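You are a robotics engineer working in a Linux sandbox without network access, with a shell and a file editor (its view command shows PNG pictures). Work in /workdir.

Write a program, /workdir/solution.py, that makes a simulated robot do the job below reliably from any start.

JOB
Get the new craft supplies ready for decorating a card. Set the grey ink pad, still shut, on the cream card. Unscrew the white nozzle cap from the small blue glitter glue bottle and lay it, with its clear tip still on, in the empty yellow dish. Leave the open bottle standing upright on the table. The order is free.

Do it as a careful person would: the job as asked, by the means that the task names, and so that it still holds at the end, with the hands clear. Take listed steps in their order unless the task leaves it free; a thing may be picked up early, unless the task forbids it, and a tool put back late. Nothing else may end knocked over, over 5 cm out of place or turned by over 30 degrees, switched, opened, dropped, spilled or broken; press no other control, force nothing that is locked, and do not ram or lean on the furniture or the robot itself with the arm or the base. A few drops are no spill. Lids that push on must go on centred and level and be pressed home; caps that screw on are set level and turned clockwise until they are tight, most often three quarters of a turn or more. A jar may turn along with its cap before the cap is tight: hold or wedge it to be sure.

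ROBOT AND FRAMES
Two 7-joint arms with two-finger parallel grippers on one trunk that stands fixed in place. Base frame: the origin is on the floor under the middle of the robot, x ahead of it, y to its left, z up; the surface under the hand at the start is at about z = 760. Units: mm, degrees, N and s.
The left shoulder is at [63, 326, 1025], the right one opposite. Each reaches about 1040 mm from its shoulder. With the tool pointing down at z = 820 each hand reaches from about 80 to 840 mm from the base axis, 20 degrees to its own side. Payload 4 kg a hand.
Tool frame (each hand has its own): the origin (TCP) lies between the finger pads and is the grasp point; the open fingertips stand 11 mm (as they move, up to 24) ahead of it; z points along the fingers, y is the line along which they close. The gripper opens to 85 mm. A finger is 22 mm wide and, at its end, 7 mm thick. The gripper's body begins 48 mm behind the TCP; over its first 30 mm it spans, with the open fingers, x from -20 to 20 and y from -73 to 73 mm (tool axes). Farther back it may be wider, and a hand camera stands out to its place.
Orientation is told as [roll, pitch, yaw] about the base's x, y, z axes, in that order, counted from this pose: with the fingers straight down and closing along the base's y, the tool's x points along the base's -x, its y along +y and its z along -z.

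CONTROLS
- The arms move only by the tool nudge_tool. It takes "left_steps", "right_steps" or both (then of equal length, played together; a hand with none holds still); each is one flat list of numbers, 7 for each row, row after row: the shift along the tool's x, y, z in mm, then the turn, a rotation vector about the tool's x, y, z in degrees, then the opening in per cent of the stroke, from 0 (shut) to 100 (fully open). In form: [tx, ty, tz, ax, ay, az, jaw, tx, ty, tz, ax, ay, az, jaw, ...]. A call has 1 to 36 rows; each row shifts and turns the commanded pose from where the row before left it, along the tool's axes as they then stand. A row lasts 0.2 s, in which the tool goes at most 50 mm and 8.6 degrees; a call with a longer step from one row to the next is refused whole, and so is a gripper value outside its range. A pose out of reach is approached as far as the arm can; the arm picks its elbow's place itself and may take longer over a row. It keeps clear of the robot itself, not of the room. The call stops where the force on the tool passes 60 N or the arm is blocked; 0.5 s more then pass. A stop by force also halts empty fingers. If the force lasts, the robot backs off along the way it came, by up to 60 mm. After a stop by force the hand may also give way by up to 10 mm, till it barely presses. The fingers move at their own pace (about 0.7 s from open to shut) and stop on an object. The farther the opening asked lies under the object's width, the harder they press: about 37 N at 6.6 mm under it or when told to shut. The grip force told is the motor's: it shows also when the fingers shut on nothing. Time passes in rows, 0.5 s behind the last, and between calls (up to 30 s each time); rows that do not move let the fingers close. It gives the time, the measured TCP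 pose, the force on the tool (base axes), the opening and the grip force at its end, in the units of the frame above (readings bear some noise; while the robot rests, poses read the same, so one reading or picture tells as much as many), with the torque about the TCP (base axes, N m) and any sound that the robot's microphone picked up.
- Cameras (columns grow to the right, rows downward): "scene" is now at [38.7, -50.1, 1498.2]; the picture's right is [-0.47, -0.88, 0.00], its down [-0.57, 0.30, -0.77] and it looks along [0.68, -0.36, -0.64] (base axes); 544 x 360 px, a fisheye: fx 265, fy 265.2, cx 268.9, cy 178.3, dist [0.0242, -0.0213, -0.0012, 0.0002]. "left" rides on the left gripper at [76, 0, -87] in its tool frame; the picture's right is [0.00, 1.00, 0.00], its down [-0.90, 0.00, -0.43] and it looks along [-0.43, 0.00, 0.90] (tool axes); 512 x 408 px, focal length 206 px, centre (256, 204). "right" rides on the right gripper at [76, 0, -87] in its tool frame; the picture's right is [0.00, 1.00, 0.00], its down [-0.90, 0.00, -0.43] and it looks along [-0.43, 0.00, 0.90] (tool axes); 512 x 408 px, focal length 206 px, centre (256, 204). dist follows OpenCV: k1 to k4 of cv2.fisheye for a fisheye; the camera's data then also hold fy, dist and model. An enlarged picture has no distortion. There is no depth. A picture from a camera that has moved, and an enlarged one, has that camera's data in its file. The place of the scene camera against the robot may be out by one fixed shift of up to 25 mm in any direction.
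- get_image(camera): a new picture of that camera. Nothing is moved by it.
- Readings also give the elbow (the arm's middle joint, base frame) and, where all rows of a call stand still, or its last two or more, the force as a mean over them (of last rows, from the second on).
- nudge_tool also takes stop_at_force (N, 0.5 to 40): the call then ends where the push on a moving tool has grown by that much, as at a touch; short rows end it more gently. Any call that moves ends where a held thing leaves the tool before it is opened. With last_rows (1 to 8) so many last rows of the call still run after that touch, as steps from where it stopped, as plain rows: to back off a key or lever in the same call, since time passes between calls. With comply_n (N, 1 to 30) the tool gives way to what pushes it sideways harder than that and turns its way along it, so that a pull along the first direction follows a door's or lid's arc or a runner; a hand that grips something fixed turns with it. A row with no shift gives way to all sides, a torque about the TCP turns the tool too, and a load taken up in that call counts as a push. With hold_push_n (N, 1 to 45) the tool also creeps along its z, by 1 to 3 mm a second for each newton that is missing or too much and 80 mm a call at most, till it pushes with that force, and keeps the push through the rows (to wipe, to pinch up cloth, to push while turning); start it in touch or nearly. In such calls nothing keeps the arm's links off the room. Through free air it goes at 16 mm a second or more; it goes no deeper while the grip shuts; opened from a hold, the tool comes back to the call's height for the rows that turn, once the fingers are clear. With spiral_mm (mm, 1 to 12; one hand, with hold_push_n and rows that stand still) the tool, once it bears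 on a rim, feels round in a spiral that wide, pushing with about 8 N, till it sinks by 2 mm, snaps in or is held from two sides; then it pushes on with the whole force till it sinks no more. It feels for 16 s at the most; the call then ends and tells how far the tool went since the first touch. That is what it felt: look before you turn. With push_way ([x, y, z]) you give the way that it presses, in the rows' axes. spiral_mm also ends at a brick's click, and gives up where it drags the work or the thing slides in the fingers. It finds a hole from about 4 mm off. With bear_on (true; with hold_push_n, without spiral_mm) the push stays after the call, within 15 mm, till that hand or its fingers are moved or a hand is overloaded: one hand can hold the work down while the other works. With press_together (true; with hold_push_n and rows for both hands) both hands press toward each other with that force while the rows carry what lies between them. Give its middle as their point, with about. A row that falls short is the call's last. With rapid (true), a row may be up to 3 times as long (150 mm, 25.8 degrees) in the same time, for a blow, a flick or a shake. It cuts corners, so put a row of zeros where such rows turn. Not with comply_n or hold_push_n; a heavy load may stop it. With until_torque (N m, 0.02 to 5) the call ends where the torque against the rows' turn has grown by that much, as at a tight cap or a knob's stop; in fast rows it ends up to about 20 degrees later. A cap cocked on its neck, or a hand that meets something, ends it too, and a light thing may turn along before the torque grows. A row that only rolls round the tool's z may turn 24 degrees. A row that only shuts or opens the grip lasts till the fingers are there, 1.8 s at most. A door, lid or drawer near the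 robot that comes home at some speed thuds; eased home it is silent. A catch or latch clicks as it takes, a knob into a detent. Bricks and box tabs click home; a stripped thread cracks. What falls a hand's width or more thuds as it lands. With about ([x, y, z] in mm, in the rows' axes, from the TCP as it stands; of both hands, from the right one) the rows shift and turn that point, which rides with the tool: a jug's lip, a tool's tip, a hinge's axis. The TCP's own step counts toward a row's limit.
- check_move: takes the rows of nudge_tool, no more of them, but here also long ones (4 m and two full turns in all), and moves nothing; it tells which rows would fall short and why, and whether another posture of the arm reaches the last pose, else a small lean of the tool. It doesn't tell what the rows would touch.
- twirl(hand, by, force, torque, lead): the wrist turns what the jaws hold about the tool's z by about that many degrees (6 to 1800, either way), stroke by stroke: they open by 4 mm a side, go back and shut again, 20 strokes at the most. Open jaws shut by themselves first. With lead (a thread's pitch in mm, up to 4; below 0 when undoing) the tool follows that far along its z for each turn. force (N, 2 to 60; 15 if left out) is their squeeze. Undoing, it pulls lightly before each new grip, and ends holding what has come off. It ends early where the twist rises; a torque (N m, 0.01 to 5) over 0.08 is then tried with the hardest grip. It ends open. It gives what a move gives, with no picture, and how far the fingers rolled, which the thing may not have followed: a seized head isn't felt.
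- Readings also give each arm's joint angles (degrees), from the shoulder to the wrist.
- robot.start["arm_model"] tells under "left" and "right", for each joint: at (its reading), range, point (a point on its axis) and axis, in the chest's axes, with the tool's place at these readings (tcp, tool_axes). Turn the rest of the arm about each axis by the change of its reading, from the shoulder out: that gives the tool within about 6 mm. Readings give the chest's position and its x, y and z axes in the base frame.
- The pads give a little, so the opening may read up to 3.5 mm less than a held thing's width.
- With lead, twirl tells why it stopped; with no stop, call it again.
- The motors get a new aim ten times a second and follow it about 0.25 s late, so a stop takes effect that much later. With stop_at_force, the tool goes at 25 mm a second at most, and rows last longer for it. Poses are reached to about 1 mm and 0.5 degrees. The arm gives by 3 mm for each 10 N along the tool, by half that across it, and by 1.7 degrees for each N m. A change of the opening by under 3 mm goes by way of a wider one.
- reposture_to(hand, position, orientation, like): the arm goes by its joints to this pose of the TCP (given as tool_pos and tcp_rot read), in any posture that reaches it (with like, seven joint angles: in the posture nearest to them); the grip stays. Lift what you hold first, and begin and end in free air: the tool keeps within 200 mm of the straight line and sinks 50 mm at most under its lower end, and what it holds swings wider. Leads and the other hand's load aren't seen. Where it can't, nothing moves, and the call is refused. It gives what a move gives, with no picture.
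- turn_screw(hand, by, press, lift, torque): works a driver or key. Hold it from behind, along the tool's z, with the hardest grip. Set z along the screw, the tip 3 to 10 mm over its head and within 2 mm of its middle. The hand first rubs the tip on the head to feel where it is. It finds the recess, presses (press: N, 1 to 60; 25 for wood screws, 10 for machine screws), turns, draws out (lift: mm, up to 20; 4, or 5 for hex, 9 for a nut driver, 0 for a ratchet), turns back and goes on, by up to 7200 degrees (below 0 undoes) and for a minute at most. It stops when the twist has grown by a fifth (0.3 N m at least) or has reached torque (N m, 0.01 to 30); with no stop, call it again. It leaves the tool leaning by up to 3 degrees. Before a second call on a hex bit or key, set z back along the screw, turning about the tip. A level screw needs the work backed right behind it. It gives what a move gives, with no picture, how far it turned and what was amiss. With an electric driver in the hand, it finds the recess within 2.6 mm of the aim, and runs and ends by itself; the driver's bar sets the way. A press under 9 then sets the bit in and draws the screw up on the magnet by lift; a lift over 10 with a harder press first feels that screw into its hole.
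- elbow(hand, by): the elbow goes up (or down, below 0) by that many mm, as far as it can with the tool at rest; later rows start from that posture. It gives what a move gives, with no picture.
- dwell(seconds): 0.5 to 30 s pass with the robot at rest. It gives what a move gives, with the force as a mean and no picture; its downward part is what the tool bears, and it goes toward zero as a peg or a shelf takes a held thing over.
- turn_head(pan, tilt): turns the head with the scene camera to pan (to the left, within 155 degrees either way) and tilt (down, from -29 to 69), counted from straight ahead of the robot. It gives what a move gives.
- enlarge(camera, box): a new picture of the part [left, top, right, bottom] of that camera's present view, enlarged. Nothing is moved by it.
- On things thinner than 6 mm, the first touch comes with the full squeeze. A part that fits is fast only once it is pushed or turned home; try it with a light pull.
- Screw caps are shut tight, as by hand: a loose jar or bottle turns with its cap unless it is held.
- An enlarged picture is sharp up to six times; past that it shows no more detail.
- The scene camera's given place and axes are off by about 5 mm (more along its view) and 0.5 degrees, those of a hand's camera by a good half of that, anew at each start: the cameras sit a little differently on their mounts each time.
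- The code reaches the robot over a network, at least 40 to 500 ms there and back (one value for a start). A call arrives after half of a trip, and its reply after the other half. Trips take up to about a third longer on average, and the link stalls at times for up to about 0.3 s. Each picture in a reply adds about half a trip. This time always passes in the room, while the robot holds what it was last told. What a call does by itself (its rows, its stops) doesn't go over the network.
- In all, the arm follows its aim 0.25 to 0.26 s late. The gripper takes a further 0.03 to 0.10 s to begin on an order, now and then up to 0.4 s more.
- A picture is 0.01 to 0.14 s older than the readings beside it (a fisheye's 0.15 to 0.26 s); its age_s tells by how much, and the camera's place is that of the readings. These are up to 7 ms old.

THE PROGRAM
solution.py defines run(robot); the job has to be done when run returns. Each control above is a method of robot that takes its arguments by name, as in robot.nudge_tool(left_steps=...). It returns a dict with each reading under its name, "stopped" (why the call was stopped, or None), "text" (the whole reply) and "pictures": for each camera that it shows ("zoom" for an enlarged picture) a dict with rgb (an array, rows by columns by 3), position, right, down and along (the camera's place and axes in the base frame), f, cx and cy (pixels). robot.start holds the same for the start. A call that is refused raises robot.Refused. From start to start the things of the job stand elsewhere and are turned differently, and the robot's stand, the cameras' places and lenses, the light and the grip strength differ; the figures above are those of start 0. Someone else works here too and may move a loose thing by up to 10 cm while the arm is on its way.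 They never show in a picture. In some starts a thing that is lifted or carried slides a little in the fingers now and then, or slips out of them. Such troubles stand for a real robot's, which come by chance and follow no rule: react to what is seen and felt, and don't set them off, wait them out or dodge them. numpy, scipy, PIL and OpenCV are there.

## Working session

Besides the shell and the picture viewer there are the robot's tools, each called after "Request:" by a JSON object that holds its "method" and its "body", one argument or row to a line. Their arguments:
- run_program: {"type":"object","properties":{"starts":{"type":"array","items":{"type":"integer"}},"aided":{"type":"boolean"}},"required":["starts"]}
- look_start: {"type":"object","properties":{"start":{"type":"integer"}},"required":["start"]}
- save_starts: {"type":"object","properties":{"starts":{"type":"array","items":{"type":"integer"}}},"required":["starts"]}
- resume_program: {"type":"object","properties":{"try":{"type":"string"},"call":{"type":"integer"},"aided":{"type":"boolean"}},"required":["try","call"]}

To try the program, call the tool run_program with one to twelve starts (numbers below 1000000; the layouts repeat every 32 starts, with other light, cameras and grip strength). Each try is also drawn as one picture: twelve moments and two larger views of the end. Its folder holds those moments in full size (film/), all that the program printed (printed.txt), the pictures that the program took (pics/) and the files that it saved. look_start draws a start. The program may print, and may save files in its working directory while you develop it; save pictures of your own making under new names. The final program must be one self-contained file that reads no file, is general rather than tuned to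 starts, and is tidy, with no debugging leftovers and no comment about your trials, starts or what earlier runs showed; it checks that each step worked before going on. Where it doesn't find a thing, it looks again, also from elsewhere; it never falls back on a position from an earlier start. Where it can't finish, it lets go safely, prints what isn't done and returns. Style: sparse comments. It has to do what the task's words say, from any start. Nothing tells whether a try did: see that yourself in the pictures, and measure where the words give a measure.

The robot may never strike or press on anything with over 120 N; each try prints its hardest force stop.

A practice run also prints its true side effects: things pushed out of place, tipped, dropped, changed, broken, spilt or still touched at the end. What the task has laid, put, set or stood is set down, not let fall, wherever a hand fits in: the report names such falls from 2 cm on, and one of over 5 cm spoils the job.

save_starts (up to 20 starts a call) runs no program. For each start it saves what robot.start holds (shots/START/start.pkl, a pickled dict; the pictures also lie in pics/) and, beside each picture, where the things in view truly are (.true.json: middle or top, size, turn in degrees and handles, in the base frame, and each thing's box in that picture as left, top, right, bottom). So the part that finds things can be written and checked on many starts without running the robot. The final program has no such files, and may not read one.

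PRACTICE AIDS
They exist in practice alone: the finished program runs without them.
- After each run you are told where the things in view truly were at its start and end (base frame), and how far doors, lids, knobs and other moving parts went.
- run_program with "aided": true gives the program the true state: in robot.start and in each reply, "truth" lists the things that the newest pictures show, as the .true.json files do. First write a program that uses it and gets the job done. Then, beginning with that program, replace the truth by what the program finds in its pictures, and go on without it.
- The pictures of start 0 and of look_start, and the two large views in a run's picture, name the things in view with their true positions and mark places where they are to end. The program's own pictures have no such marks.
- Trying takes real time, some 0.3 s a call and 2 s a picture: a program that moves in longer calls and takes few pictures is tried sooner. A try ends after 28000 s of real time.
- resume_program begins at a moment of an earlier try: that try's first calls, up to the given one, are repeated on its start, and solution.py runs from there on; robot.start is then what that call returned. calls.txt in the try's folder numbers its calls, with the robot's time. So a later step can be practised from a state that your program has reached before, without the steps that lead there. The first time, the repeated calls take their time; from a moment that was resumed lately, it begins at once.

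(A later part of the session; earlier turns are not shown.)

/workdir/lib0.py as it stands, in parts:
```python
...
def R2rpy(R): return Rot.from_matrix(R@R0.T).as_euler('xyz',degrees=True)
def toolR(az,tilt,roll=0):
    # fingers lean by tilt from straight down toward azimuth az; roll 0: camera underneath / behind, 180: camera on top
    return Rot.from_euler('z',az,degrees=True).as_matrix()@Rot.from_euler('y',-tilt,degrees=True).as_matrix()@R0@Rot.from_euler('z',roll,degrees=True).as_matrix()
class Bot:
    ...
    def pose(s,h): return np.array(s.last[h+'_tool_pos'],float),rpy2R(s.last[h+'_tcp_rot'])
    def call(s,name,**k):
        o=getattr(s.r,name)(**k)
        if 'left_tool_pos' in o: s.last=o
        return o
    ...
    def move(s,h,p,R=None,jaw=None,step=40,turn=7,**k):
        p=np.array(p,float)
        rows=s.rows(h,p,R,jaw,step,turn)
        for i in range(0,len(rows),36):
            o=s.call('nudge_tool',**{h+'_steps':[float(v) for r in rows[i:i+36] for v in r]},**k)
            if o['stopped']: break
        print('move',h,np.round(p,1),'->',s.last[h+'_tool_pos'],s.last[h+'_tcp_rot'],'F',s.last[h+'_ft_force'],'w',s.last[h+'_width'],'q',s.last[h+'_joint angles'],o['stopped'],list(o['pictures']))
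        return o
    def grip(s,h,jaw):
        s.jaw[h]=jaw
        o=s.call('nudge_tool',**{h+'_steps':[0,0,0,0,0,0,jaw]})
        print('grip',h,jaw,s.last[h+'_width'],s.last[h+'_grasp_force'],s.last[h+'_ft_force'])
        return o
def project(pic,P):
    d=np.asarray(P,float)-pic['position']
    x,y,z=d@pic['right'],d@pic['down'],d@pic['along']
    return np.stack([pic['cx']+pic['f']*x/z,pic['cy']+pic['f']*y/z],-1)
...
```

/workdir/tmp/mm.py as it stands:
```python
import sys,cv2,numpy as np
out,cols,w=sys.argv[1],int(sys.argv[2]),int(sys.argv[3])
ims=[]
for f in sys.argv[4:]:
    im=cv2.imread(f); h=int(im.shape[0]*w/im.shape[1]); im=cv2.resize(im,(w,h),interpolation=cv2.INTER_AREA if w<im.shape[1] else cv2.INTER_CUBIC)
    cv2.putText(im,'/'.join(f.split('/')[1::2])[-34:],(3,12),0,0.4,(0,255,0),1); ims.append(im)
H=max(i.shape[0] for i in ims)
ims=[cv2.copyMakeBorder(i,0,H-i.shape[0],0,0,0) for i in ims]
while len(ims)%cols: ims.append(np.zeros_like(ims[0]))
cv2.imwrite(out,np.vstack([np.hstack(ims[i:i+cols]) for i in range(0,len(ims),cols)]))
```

View /workdir/tmp/a.png

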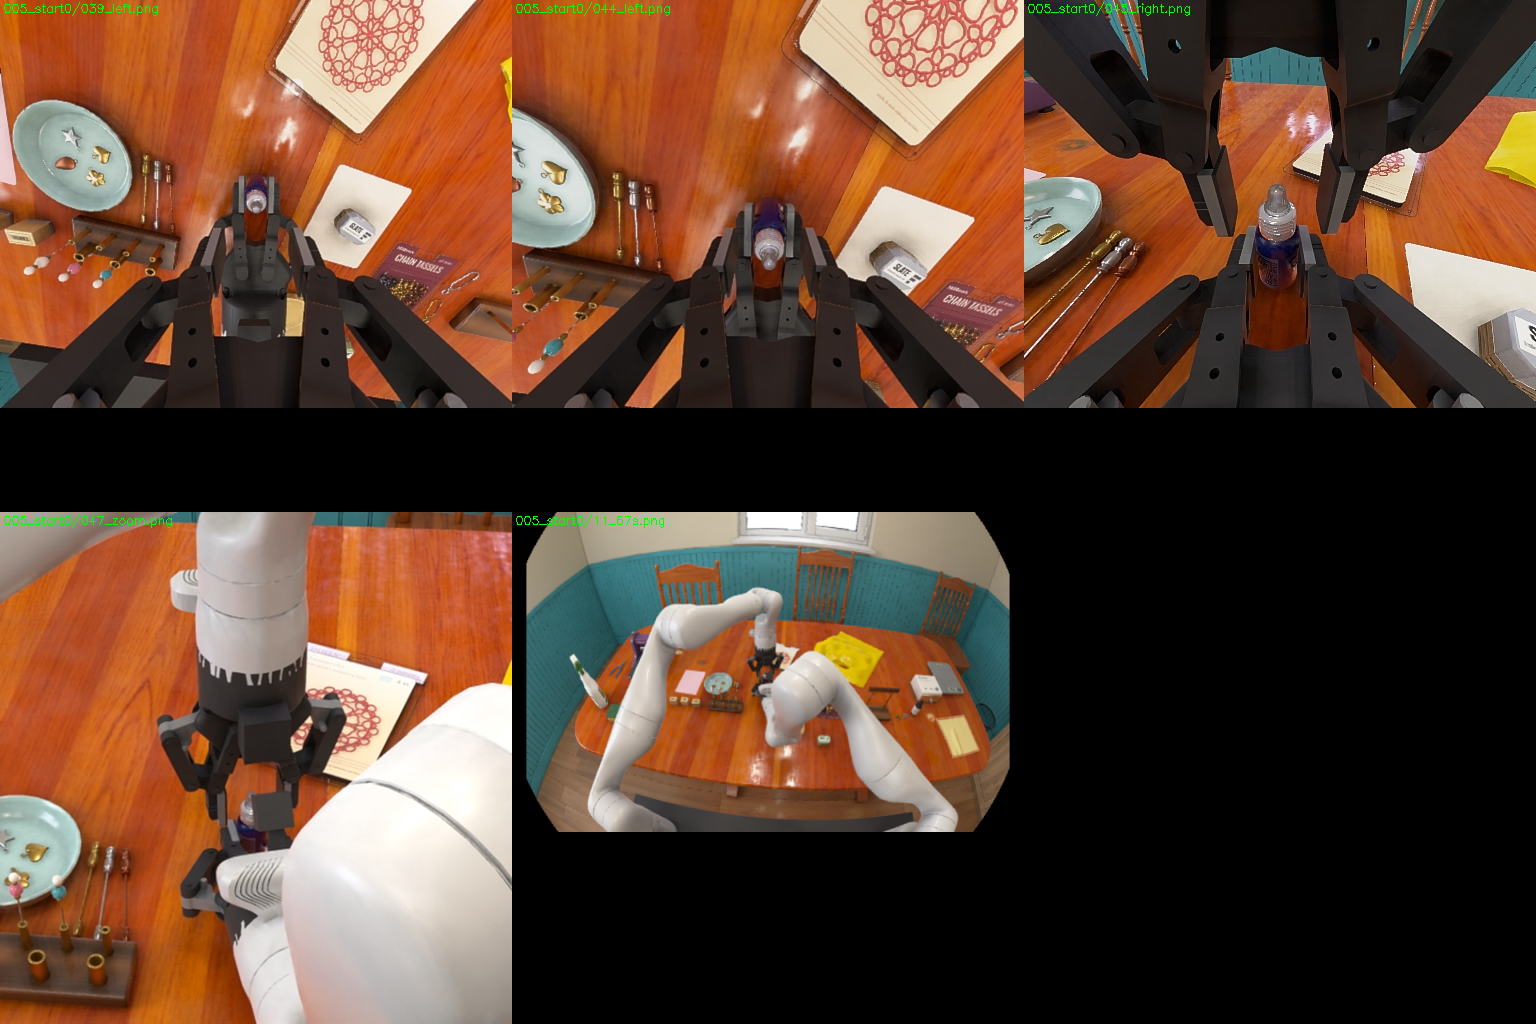

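Request:
{"method": "resume_program", "body": {
  "try": "runs/005_start0",
  "call": 35,
  "aided": true
}}

```text
start 0: the program ran to its end; ended at 154 s after 9 calls; force stops 0; side effects: glitter glue is still touched; glitter glue/cap is still touched; picture: runs/006_start0/film.png
truly, at the start (base frame, mm): ink pad middle [680.0, 33.0, 769.0], turned -108.0 degrees; card blank middle [659.0, -60.0, 760.0], turned -93.0 degrees; glitter glue bottle middle [739.0, 52.0, 787.0], turned -32.0 degrees; sorting dish top [476.0, -32.0, 764.0], turned 132.0 degrees; ink pad lid middle [430.0, -150.0, 777.0], turned -90.0 degrees; tassel pack lid middle [572.0, -187.0, 769.0], turned to -0.0 degrees (shut 0.0, open 168.0); tassel chain middle [555.0, -204.0, 764.0], turned to 0.0 degrees (shut 0.0, open 75.0); tassel chain middle [555.0, -176.0, 764.0], turned to 0.0 degrees (shut 0.0, open 75.0); tassel chain middle [558.0, -195.0, 764.0], turned to 0.0 degrees (shut 0.0, open 75.0); tassel chain middle [556.0, -213.0, 764.0], turned to 0.0 degrees (shut 0.0, open 75.0); tassel chain middle [553.0, -222.0, 764.0], turned to 0.0 degrees (shut 0.0, open 75.0); tassel chain middle [557.0, -156.0, 764.0], turned to 0.0 degrees (shut 0.0, open 75.0); tassel chain middle [573.0, -204.0, 764.0], turned to 0.0 degrees (shut 0.0, open 75.0); tassel chain middle [574.0, -177.0, 764.0], turned to 0.0 degrees (shut 0.0, open 75.0); tassel chain middle [576.0, -186.0, 764.0], turned to 0.0 degrees (shut 0.0, open 75.0); tassel chain middle [577.0, -195.0, 764.0], turned to 0.0 degrees (shut 0.0, open 75.0)
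truly, at the end (base frame, mm): ink pad middle [660.0, -60.0, 770.0], turned -108.0 degrees; card blank middle [659.0, -60.0, 760.0], turned -93.0 degrees; glitter glue bottle middle [679.0, 72.0, 790.0], turned -33.0 degrees; tip cap middle [680.0, 72.0, 868.0], turned -28.0 degrees; nozzle cap middle [680.0, 72.0, 860.0], turned -28.0 degrees; stick pin blank middle [631.0, 165.0, 763.0], turned -81.0 degrees; stick pin blank middle [631.0, 182.0, 763.0], turned -87.0 degrees; pin clutch middle [590.0, 159.0, 763.0], turned -81.0 degrees; stick pin blank middle [635.0, 196.0, 763.0], turned -90.0 degrees; ink pad lid middle [660.0, -60.0, 778.0], turned -108.0 degrees; pin clutch middle [589.0, 180.0, 763.0], turned -87.0 degrees; pin clutch middle [593.0, 196.0, 763.0], turned -90.0 degrees; heart charm middle [665.0, 244.0, 765.0], turned 29.0 degrees; doily stencil middle [837.0, 15.0, 771.0], turned -108.0 degrees; doily pack lid middle [846.0, 12.0, 772.0], turned to -0.0 degrees (shut 0.0, open 168.0); foam backing pad middle [846.0, 13.0, 767.0], turned -108.0 degrees
truly, parts that move: tassel pack lid turns from 0 (shut) to 168 (open) degrees: -0 at the start, -0 to -0 on the way, -0 at the end; tassel chain turns from 0 (shut) to 75 (open) degrees: 0 at the start, 0 to 0 on the way, 0 at the end; tassel chain turns from 0 (shut) to 75 (open) degrees: 0 at the start, 0 to 0 on the way, 0 at the end; tassel chain turns from 0 (shut) to 75 (open) degrees: 0 at the start, 0 to 0 on the way, 0 at the end; tassel chain turns from 0 (shut) to 75 (open) degrees: 0 at the start, 0 to 0 on the way, 0 at the end; tassel chain turns from 0 (shut) to 75 (open) degrees: 0 at the start, 0 to 0 on the way, 0 at the end; tassel chain turns from 0 (shut) to 75 (open) degrees: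 0 at the start, 0 to 0 on the way, 0 at the end; tassel chain turns from 0 (shut) to 75 (open) degrees: 0 at the start, 0 to 0 on the way, 0 at the end
idth: 24.0', 'right_grasp_force: 36.8', 'right_joint angles: [51.4, 67.0, 10.2, 100.3, -32.9, -56.0, -0.8]', 'fingers rolled: -120.0', 'strokes: 4']
   T glitter glue bottle [679.0, 71.0, 789.0] -33.0 0 [761.0, 816.0]
   T tip cap [679.0, 72.0, 829.0] 88.0 0 [823.0, 836.0]
   T nozzle cap [679.0, 72.0, 821.0] 88.0 0 [810.0, 833.0]
None ['time: 128.1', 'left_tool_pos: [679.2, 72.2, 832.9]', 'left_tcp_rot: [0.7, -1.2, -106.7]', 'left_ft_force: [0.4, 0.5, -0.3]', 'left_mean force: [-0.01, 0.05, 0.32]', 'left_wrist_torque: [0.0, -0.02, 0.01]', 'left_width: 28.6', 'left_grasp_force: 0.0', 'left_joint angles: [22.7, 60.3, 2.1, 46.4, -3.2, 72.5, -94.0]', 'right_tool_pos: [670.6, 69.3, 790.7]', 'right_tcp_rot: [0.5, 72.0, -164.4]', 'right_ft_force: [0.3, -0.5, -0.1]', 'right_mean force: [-0.01, -0.08, -0.13]', 'right_wrist_torque: [0.04, -0.03, -0.01]', 'right_width: 24.0', 'right_grasp_force: 37.4', 'right_joint angles: [51.4, 66.8, 10.2, 100.3, -33.0, -55.9, -0.7]', 'fingers rolled: -120.0', 'strokes: 4']
   T glitter glue bottle [679.0, 72.0, 790.0] -33.0 0 [763.0, 818.0]
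   T tip cap [679.0, 72.0, 832.0] -152.0 0 [826.0, 838.0]
   T nozzle cap [679.0, 72.0, 824.0] -152.0 0 [812.0, 835.0]
it has come off its thread and is still held ['time: 152.1', 'left_tool_pos: [679.3, 71.9, 840.6]', 'left_tcp_rot: [-0.7, -1.9, -44.5]', 'left_ft_force: [0.0, 0.8, 0.9]', 'left_wrist_torque: [0.0, 0.0, -0.03]', 'left_width: 18.7', 'left_grasp_force: 36.6', 'left_joint angles: [27.5, 59.5, 16.0, 47.9, -15.9, 72.8, -150.3]', 'right_tool_pos: [670.6, 69.3, 790.8]', 'right_tcp_rot: [0.5, 72.0, -164.4]', 'right_ft_force: [0.3, -0.4, -0.2]', 'right_wrist_torque: [0.01, -0.01, 0.01]', 'right_width: 24.0', 'right_grasp_force: 37.2', 'right_joint angles: [51.4, 66.8, 10.2, 100.3, -33.0, -55.9, -0.7]', 'fingers rolled: -120.0', 'strokes: 3', 'stopped: it has come off its thread and is still held']
   T glitter glue bottle [679.0, 72.0, 790.0] -33.0 0 [763.0, 818.0]
   T nozzle cap [680.0, 72.0, 830.0] -28.0 1 [818.0, 841.0]
move left [679.3  71.9 870.6] -> [680.1, 72.9, 870.9] [-0.7, -1.9, -44.5] F [0.0, -0.1, 0.0] w 18.7 q [27.3, 58.1, 16.3, 45.2, -15.6, 76.9, -150.7] None []
   T glitter glue bottle [679.0, 72.0, 790.0] -33.0 0 [763.0, 818.0]
   T nozzle cap [680.0, 72.0, 860.0] -28.0 1 [848.0, 871.0]
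   T glitter glue bottle [679.0, 72.0, 790.0] -33.0 0 [763.0, 818.0]
   T tip cap [680.0, 72.0, 868.0] -28.0 1 [862.0, 874.0]
   T nozzle cap [680.0, 72.0, 860.0] -28.0 1 [848.0, 871.0]
```

```bash
cd /workdir; head -4 runs/006_start0/printed.txt; python3 tmp/mm.py tmp/a.png 3 512 $(ls runs/006_start0/pics/*.png | tail -3)
```

```text
None ['time: 93.3', 'left_tool_pos: [679.8, 71.4, 832.1]', 'left_tcp_rot: [-0.5, -0.8, -45.6]', 'left_ft_force: [-0.8, -0.7, 0.2]', 'left_mean force: [-0.12, -0.09, 0.24]', 'left_wrist_torque: [-0.02, 0.03, -0.01]', 'left_width: 28.6', 'left_grasp_force: 0.0', 'left_joint angles: [25.5, 60.7, 10.0, 46.0, -9.9, 73.4, -152.2]', 'right_tool_pos: [670.8, 69.1, 789.2]', 'right_tcp_rot: [0.5, 72.0, -164.4]', 'right_ft_force: [0.7, -0.1, -1.1]', 'right_mean force: [0.02, 0.02, -0.41]', 'right_wrist_torque: [-0.02, -0.02, 0.01]', 'right_width: 24.0', 'right_grasp_force: 36.8', 'right_joint angles: [51.4, 67.0, 10.2, 100.3, -32.9, -56.0, -0.8]', 'fingers rolled: -120.0', 'strokes: 4']
   T glitter glue bottle [679.0, 71.0, 789.0] -33.0 0 [761.0, 816.0]
   T tip cap [679.0, 72.0, 829.0] 88.0 0 [823.0, 836.0]
   T nozzle cap [679.0, 72.0, 821.0] 88.0 0 [810.0, 833.0]
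```

View /workdir/tmp/a.png

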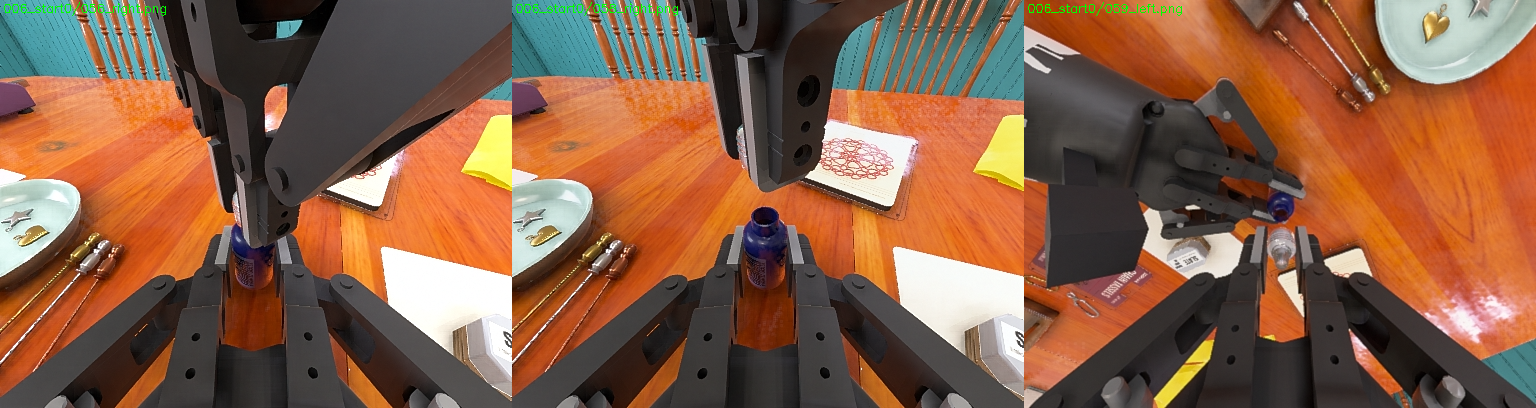

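```bash
cd /workdir; cat lib0.py > solution.py; cat >> solution.py <<'E'
LOG=[]
def snap(b,cam,tag,P=None,half=40):
    o=b.r.get_image(camera=cam); pic=o['pictures'][cam]
    rec=dict(tag=tag,cam=cam,pic=pic,truth=o['truth'],read={k:v for k,v in b.last.items() if k not in('pictures','truth','text','arm_model','scene','left','right')})
    if P is not None:
        u,v=project(pic,P); h=half*pic['f']/((np.array(P)-pic['position'])@pic['along'])
        box=[int(max(0,u-h)),int(max(0,v-h)),int(min(512,u+h)),int(min(408,v+h))]
        try: rec['zoom']=b.r.enlarge(camera=cam,box=box)['pictures']['zoom']
        except b.r.Refused as e: print(e)
    LOG.append(rec); pickle.dump(LOG,open('log.pkl','wb'))
    for t in o['truth']:
        n=t['name'];c=np.array(t.get('centre',t.get('top')),float)
        if n=='ink pad':
            if 'pad' in b.W and np.linalg.norm(c[:2]-b.green)<30: continue
            k='pad'
        elif n=='card blank':
            if c[1]>300: continue
            k='card'
        else: k={'glitter glue bottle':'bottle','sorting dish':'dish','nozzle cap':'cap'}.get(n)
        if k is None: continue
        if k in b.W and np.linalg.norm(b.W[k][0][:2]-c[:2])>6: print('MOVED',tag,k,b.W[k],c,t['yaw'],t.get('tilt'),'t',o.get('time'))
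        b.W[k]=(c,t['yaw'],t.get('tilt'))
def az_from(h,p): return np.degrees(np.arctan2(p[1]-(326 if h=='left' else -326),p[0]-63))
def run(robot):
    b=Bot(robot); b.W={}
    B=[t['centre'] for t in robot.start['truth'] if t['name']=='glitter glue bottle'][0]
    b.green=np.array(B[:2])+[-309,-202]; b.W['bottle']=(np.array(B,float),0,0); b.W['pad']=(np.array(B,float)+[-59,-19,-18],-108,0)
    b.move('right',[400,-150,1040],toolR(0,0))
    b.call('reposture_to',hand='left',position=[400,190,1040],orientation=[0,0,0],like=[-15,15,-30,100,10,70,150])
    snap(b,'left','survey');snap(b,'right','survey')
    b.move('right',[560,-150,1000],toolR(0,15));b.move('left',[560,170,1000],toolR(0,15))
    snap(b,'left','survey');snap(b,'right','survey')
    b.move('right',[430,-380,1040],toolR(0,0))
    for k in range(4):
        P,yaw,tl=b.W['pad']; az=(yaw+90+110)%180-110; R=toolR(az,12)
        b.move('left',[P[0],P[1],786]-R[:,2]*75,R,jaw=75)
        snap(b,'left','pad hover',P)
        if np.linalg.norm(b.W['pad'][0]-P)>4: continue
        b.move('left',[P[0],P[1],786],R,step=10,stop_at_force=8)
        snap(b,'left','pad at')
        if np.linalg.norm(b.W['pad'][0]-P)>5:
            b.move('left',[P[0],P[1],786]-R[:,2]*75,R,jaw=75);continue
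        b.grip('left',30)
        o=b.move('left',[P[0],P[1],816],R,step=10)
        snap(b,'left','pad up')
        C=b.W['card'][0]
        if not o['stopped']: o=b.move('left',[C[0],C[1],816],R,step=20)
        snap(b,'left','pad over')
        C=b.W['card'][0]
        if not o['stopped']: o=b.move('left',[C[0],C[1],816],R,step=20)
        if o['stopped'] or b.last['left_width']<30:
            print('LOST',o['stopped'],b.W['pad']); p,_=b.pose('left'); b.move('left',p+[0,0,80],R,jaw=75);snap(b,'left','pad lost',b.W['pad'][0]);continue
        b.move('left',[C[0],C[1],778],R,step=5,stop_at_force=4)
        b.grip('left',70)
        b.move('left',[C[0],C[1],786]-R[:,2]*100,R)
        snap(b,'left','pad placed',[C[0],C[1],775])
        break
    b.move('left',[560,250,1000],toolR(0,0))
    for k in range(3):
        B=b.W['bottle'][0].copy();B[2]=785; P=b.W['pad'][0]
        a0=np.degrees(np.arctan2(*(B-P)[1::-1])); d=np.linalg.norm((B-P)[:2])
        az=30 if d>200 else (a0-40 if a0>35 else a0+40)
        R=toolR(az,72,180)
        if k==0: b.call('reposture_to',hand='right',position=list(B-R[:,2]*100+[0,0,130]),orientation=list(R2rpy(R)),like=[25,60,0,100,0,-55,0]); snap(b,'right','bottle far',B,50)
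        b.move('right',B-R[:,2]*75,R,jaw=65)
        snap(b,'right','bottle hover',B+[0,0,10],50)
        if np.linalg.norm((b.W['bottle'][0]-B)[:2])>4: continue
        b.move('right',B-R[:,2]*10,R,step=10,stop_at_force=8)
        snap(b,'right','bottle at')
        if np.linalg.norm((b.W['bottle'][0]-B)[:2])>5:
            b.move('right',B-R[:,2]*75,R);continue
        break
    b.grip('right',10)
    v=B[:2]-[63,326];ex=np.linalg.norm(v)-700
    if ex>0:
        p,R=b.pose('right');sh=np.r_[-v/np.linalg.norm(v)*ex,0]
        b.move('right',p+[0,0,3],R);b.move('right',p+sh+[0,0,3],R,step=10);b.move('right',p+sh-[0,0,4],R,step=2,stop_at_force=3)
    snap(b,'right','bottle held')
    B=b.W['bottle'][0]
    R=toolR(az,0,179)
    b.call('reposture_to',hand='left',position=[B[0]-30,B[1]+50,960],orientation=list(R2rpy(R)),like=[-5,45,-40,60,25,80,-40])
    b.move('left',[B[0],B[1],880],toolR(az+40,0,179),jaw=50);snap(b,'left','cap hover',[B[0],B[1],815],25)
    b.move('left',[B[0],B[1],880],toolR(az-50,0,179),jaw=50);snap(b,'left','cap hover',[B[0],B[1],815],25)
    B=b.W['bottle'][0]
    b.move('left',[B[0],B[1],880],R);b.move('left',[B[0],B[1],832],R,step=10,stop_at_force=6)
    for k in range(3):
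        o=b.call('twirl',hand='left',by=-540,force=30,lead=-2.5)
        print(o['stopped'],[l for l in o['text'].split('\n') if not any(w in l for w in ('chest','elbow','head','torque','joint'))])
        if b.last['left_grasp_force']>5: break
    p,R=b.pose('left');b.jaw['left']=5
    b.move('left',p+[0,0,18],R,step=10)
    snap(b,'right','cap off',[B[0],B[1],815],30);snap(b,'left','cap up')
    side=np.array([-np.sin(np.radians(az)),np.cos(np.radians(az)),0])
    b.move('left',p+[0,0,18]+side*50,R,step=15)
    q,Q=b.pose('right')
    b.move('right',q-[0,0,8],Q,step=2,stop_at_force=3);b.grip('right',60)
    q,Q=b.pose('right')
    b.move('right',q-Q[:,2]*70,Q,step=15);snap(b,'right','bottle open',[B[0],B[1],790],45)
    b.move('right',q-Q[:,2]*70+[0,-60,150],Q);b.move('right',[560,-330,1000],toolR(0,60,180))
    D=b.W['dish'][0];R=toolR(0,0)
    p,R=b.pose('left')
    o=b.move('left',[p[0]-120,B[1]-10,850],R,step=20)
    if not o['stopped']: o=b.move('left',[min(D[0],B[0]-270),min(D[1],B[1]-10),825],R,step=20)
    if not o['stopped']: o=b.move('left',[D[0],D[1],825],R,step=20)
    snap(b,'left','cap over');D=b.W['dish'][0]
    if not o['stopped']: o=b.move('left',[D[0],D[1],825],R,step=20)
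    if o['stopped'] or b.last['left_width']<10:
        p,_=b.pose('left'); b.move('left',p+[0,0,90],R,jaw=75);snap(b,'left','cap lost');print('LOST cap',b.W['cap']);snap(b,'left','cap lost',b.W['cap'][0]);return
    b.move('left',[D[0],D[1],780],R,step=5,stop_at_force=3)
    b.grip('left',45)
    b.move('left',[D[0],D[1],900],R);snap(b,'left','cap placed',[D[0],D[1],775],60)
    print(b.W)
E
```

```text
(no output)
```

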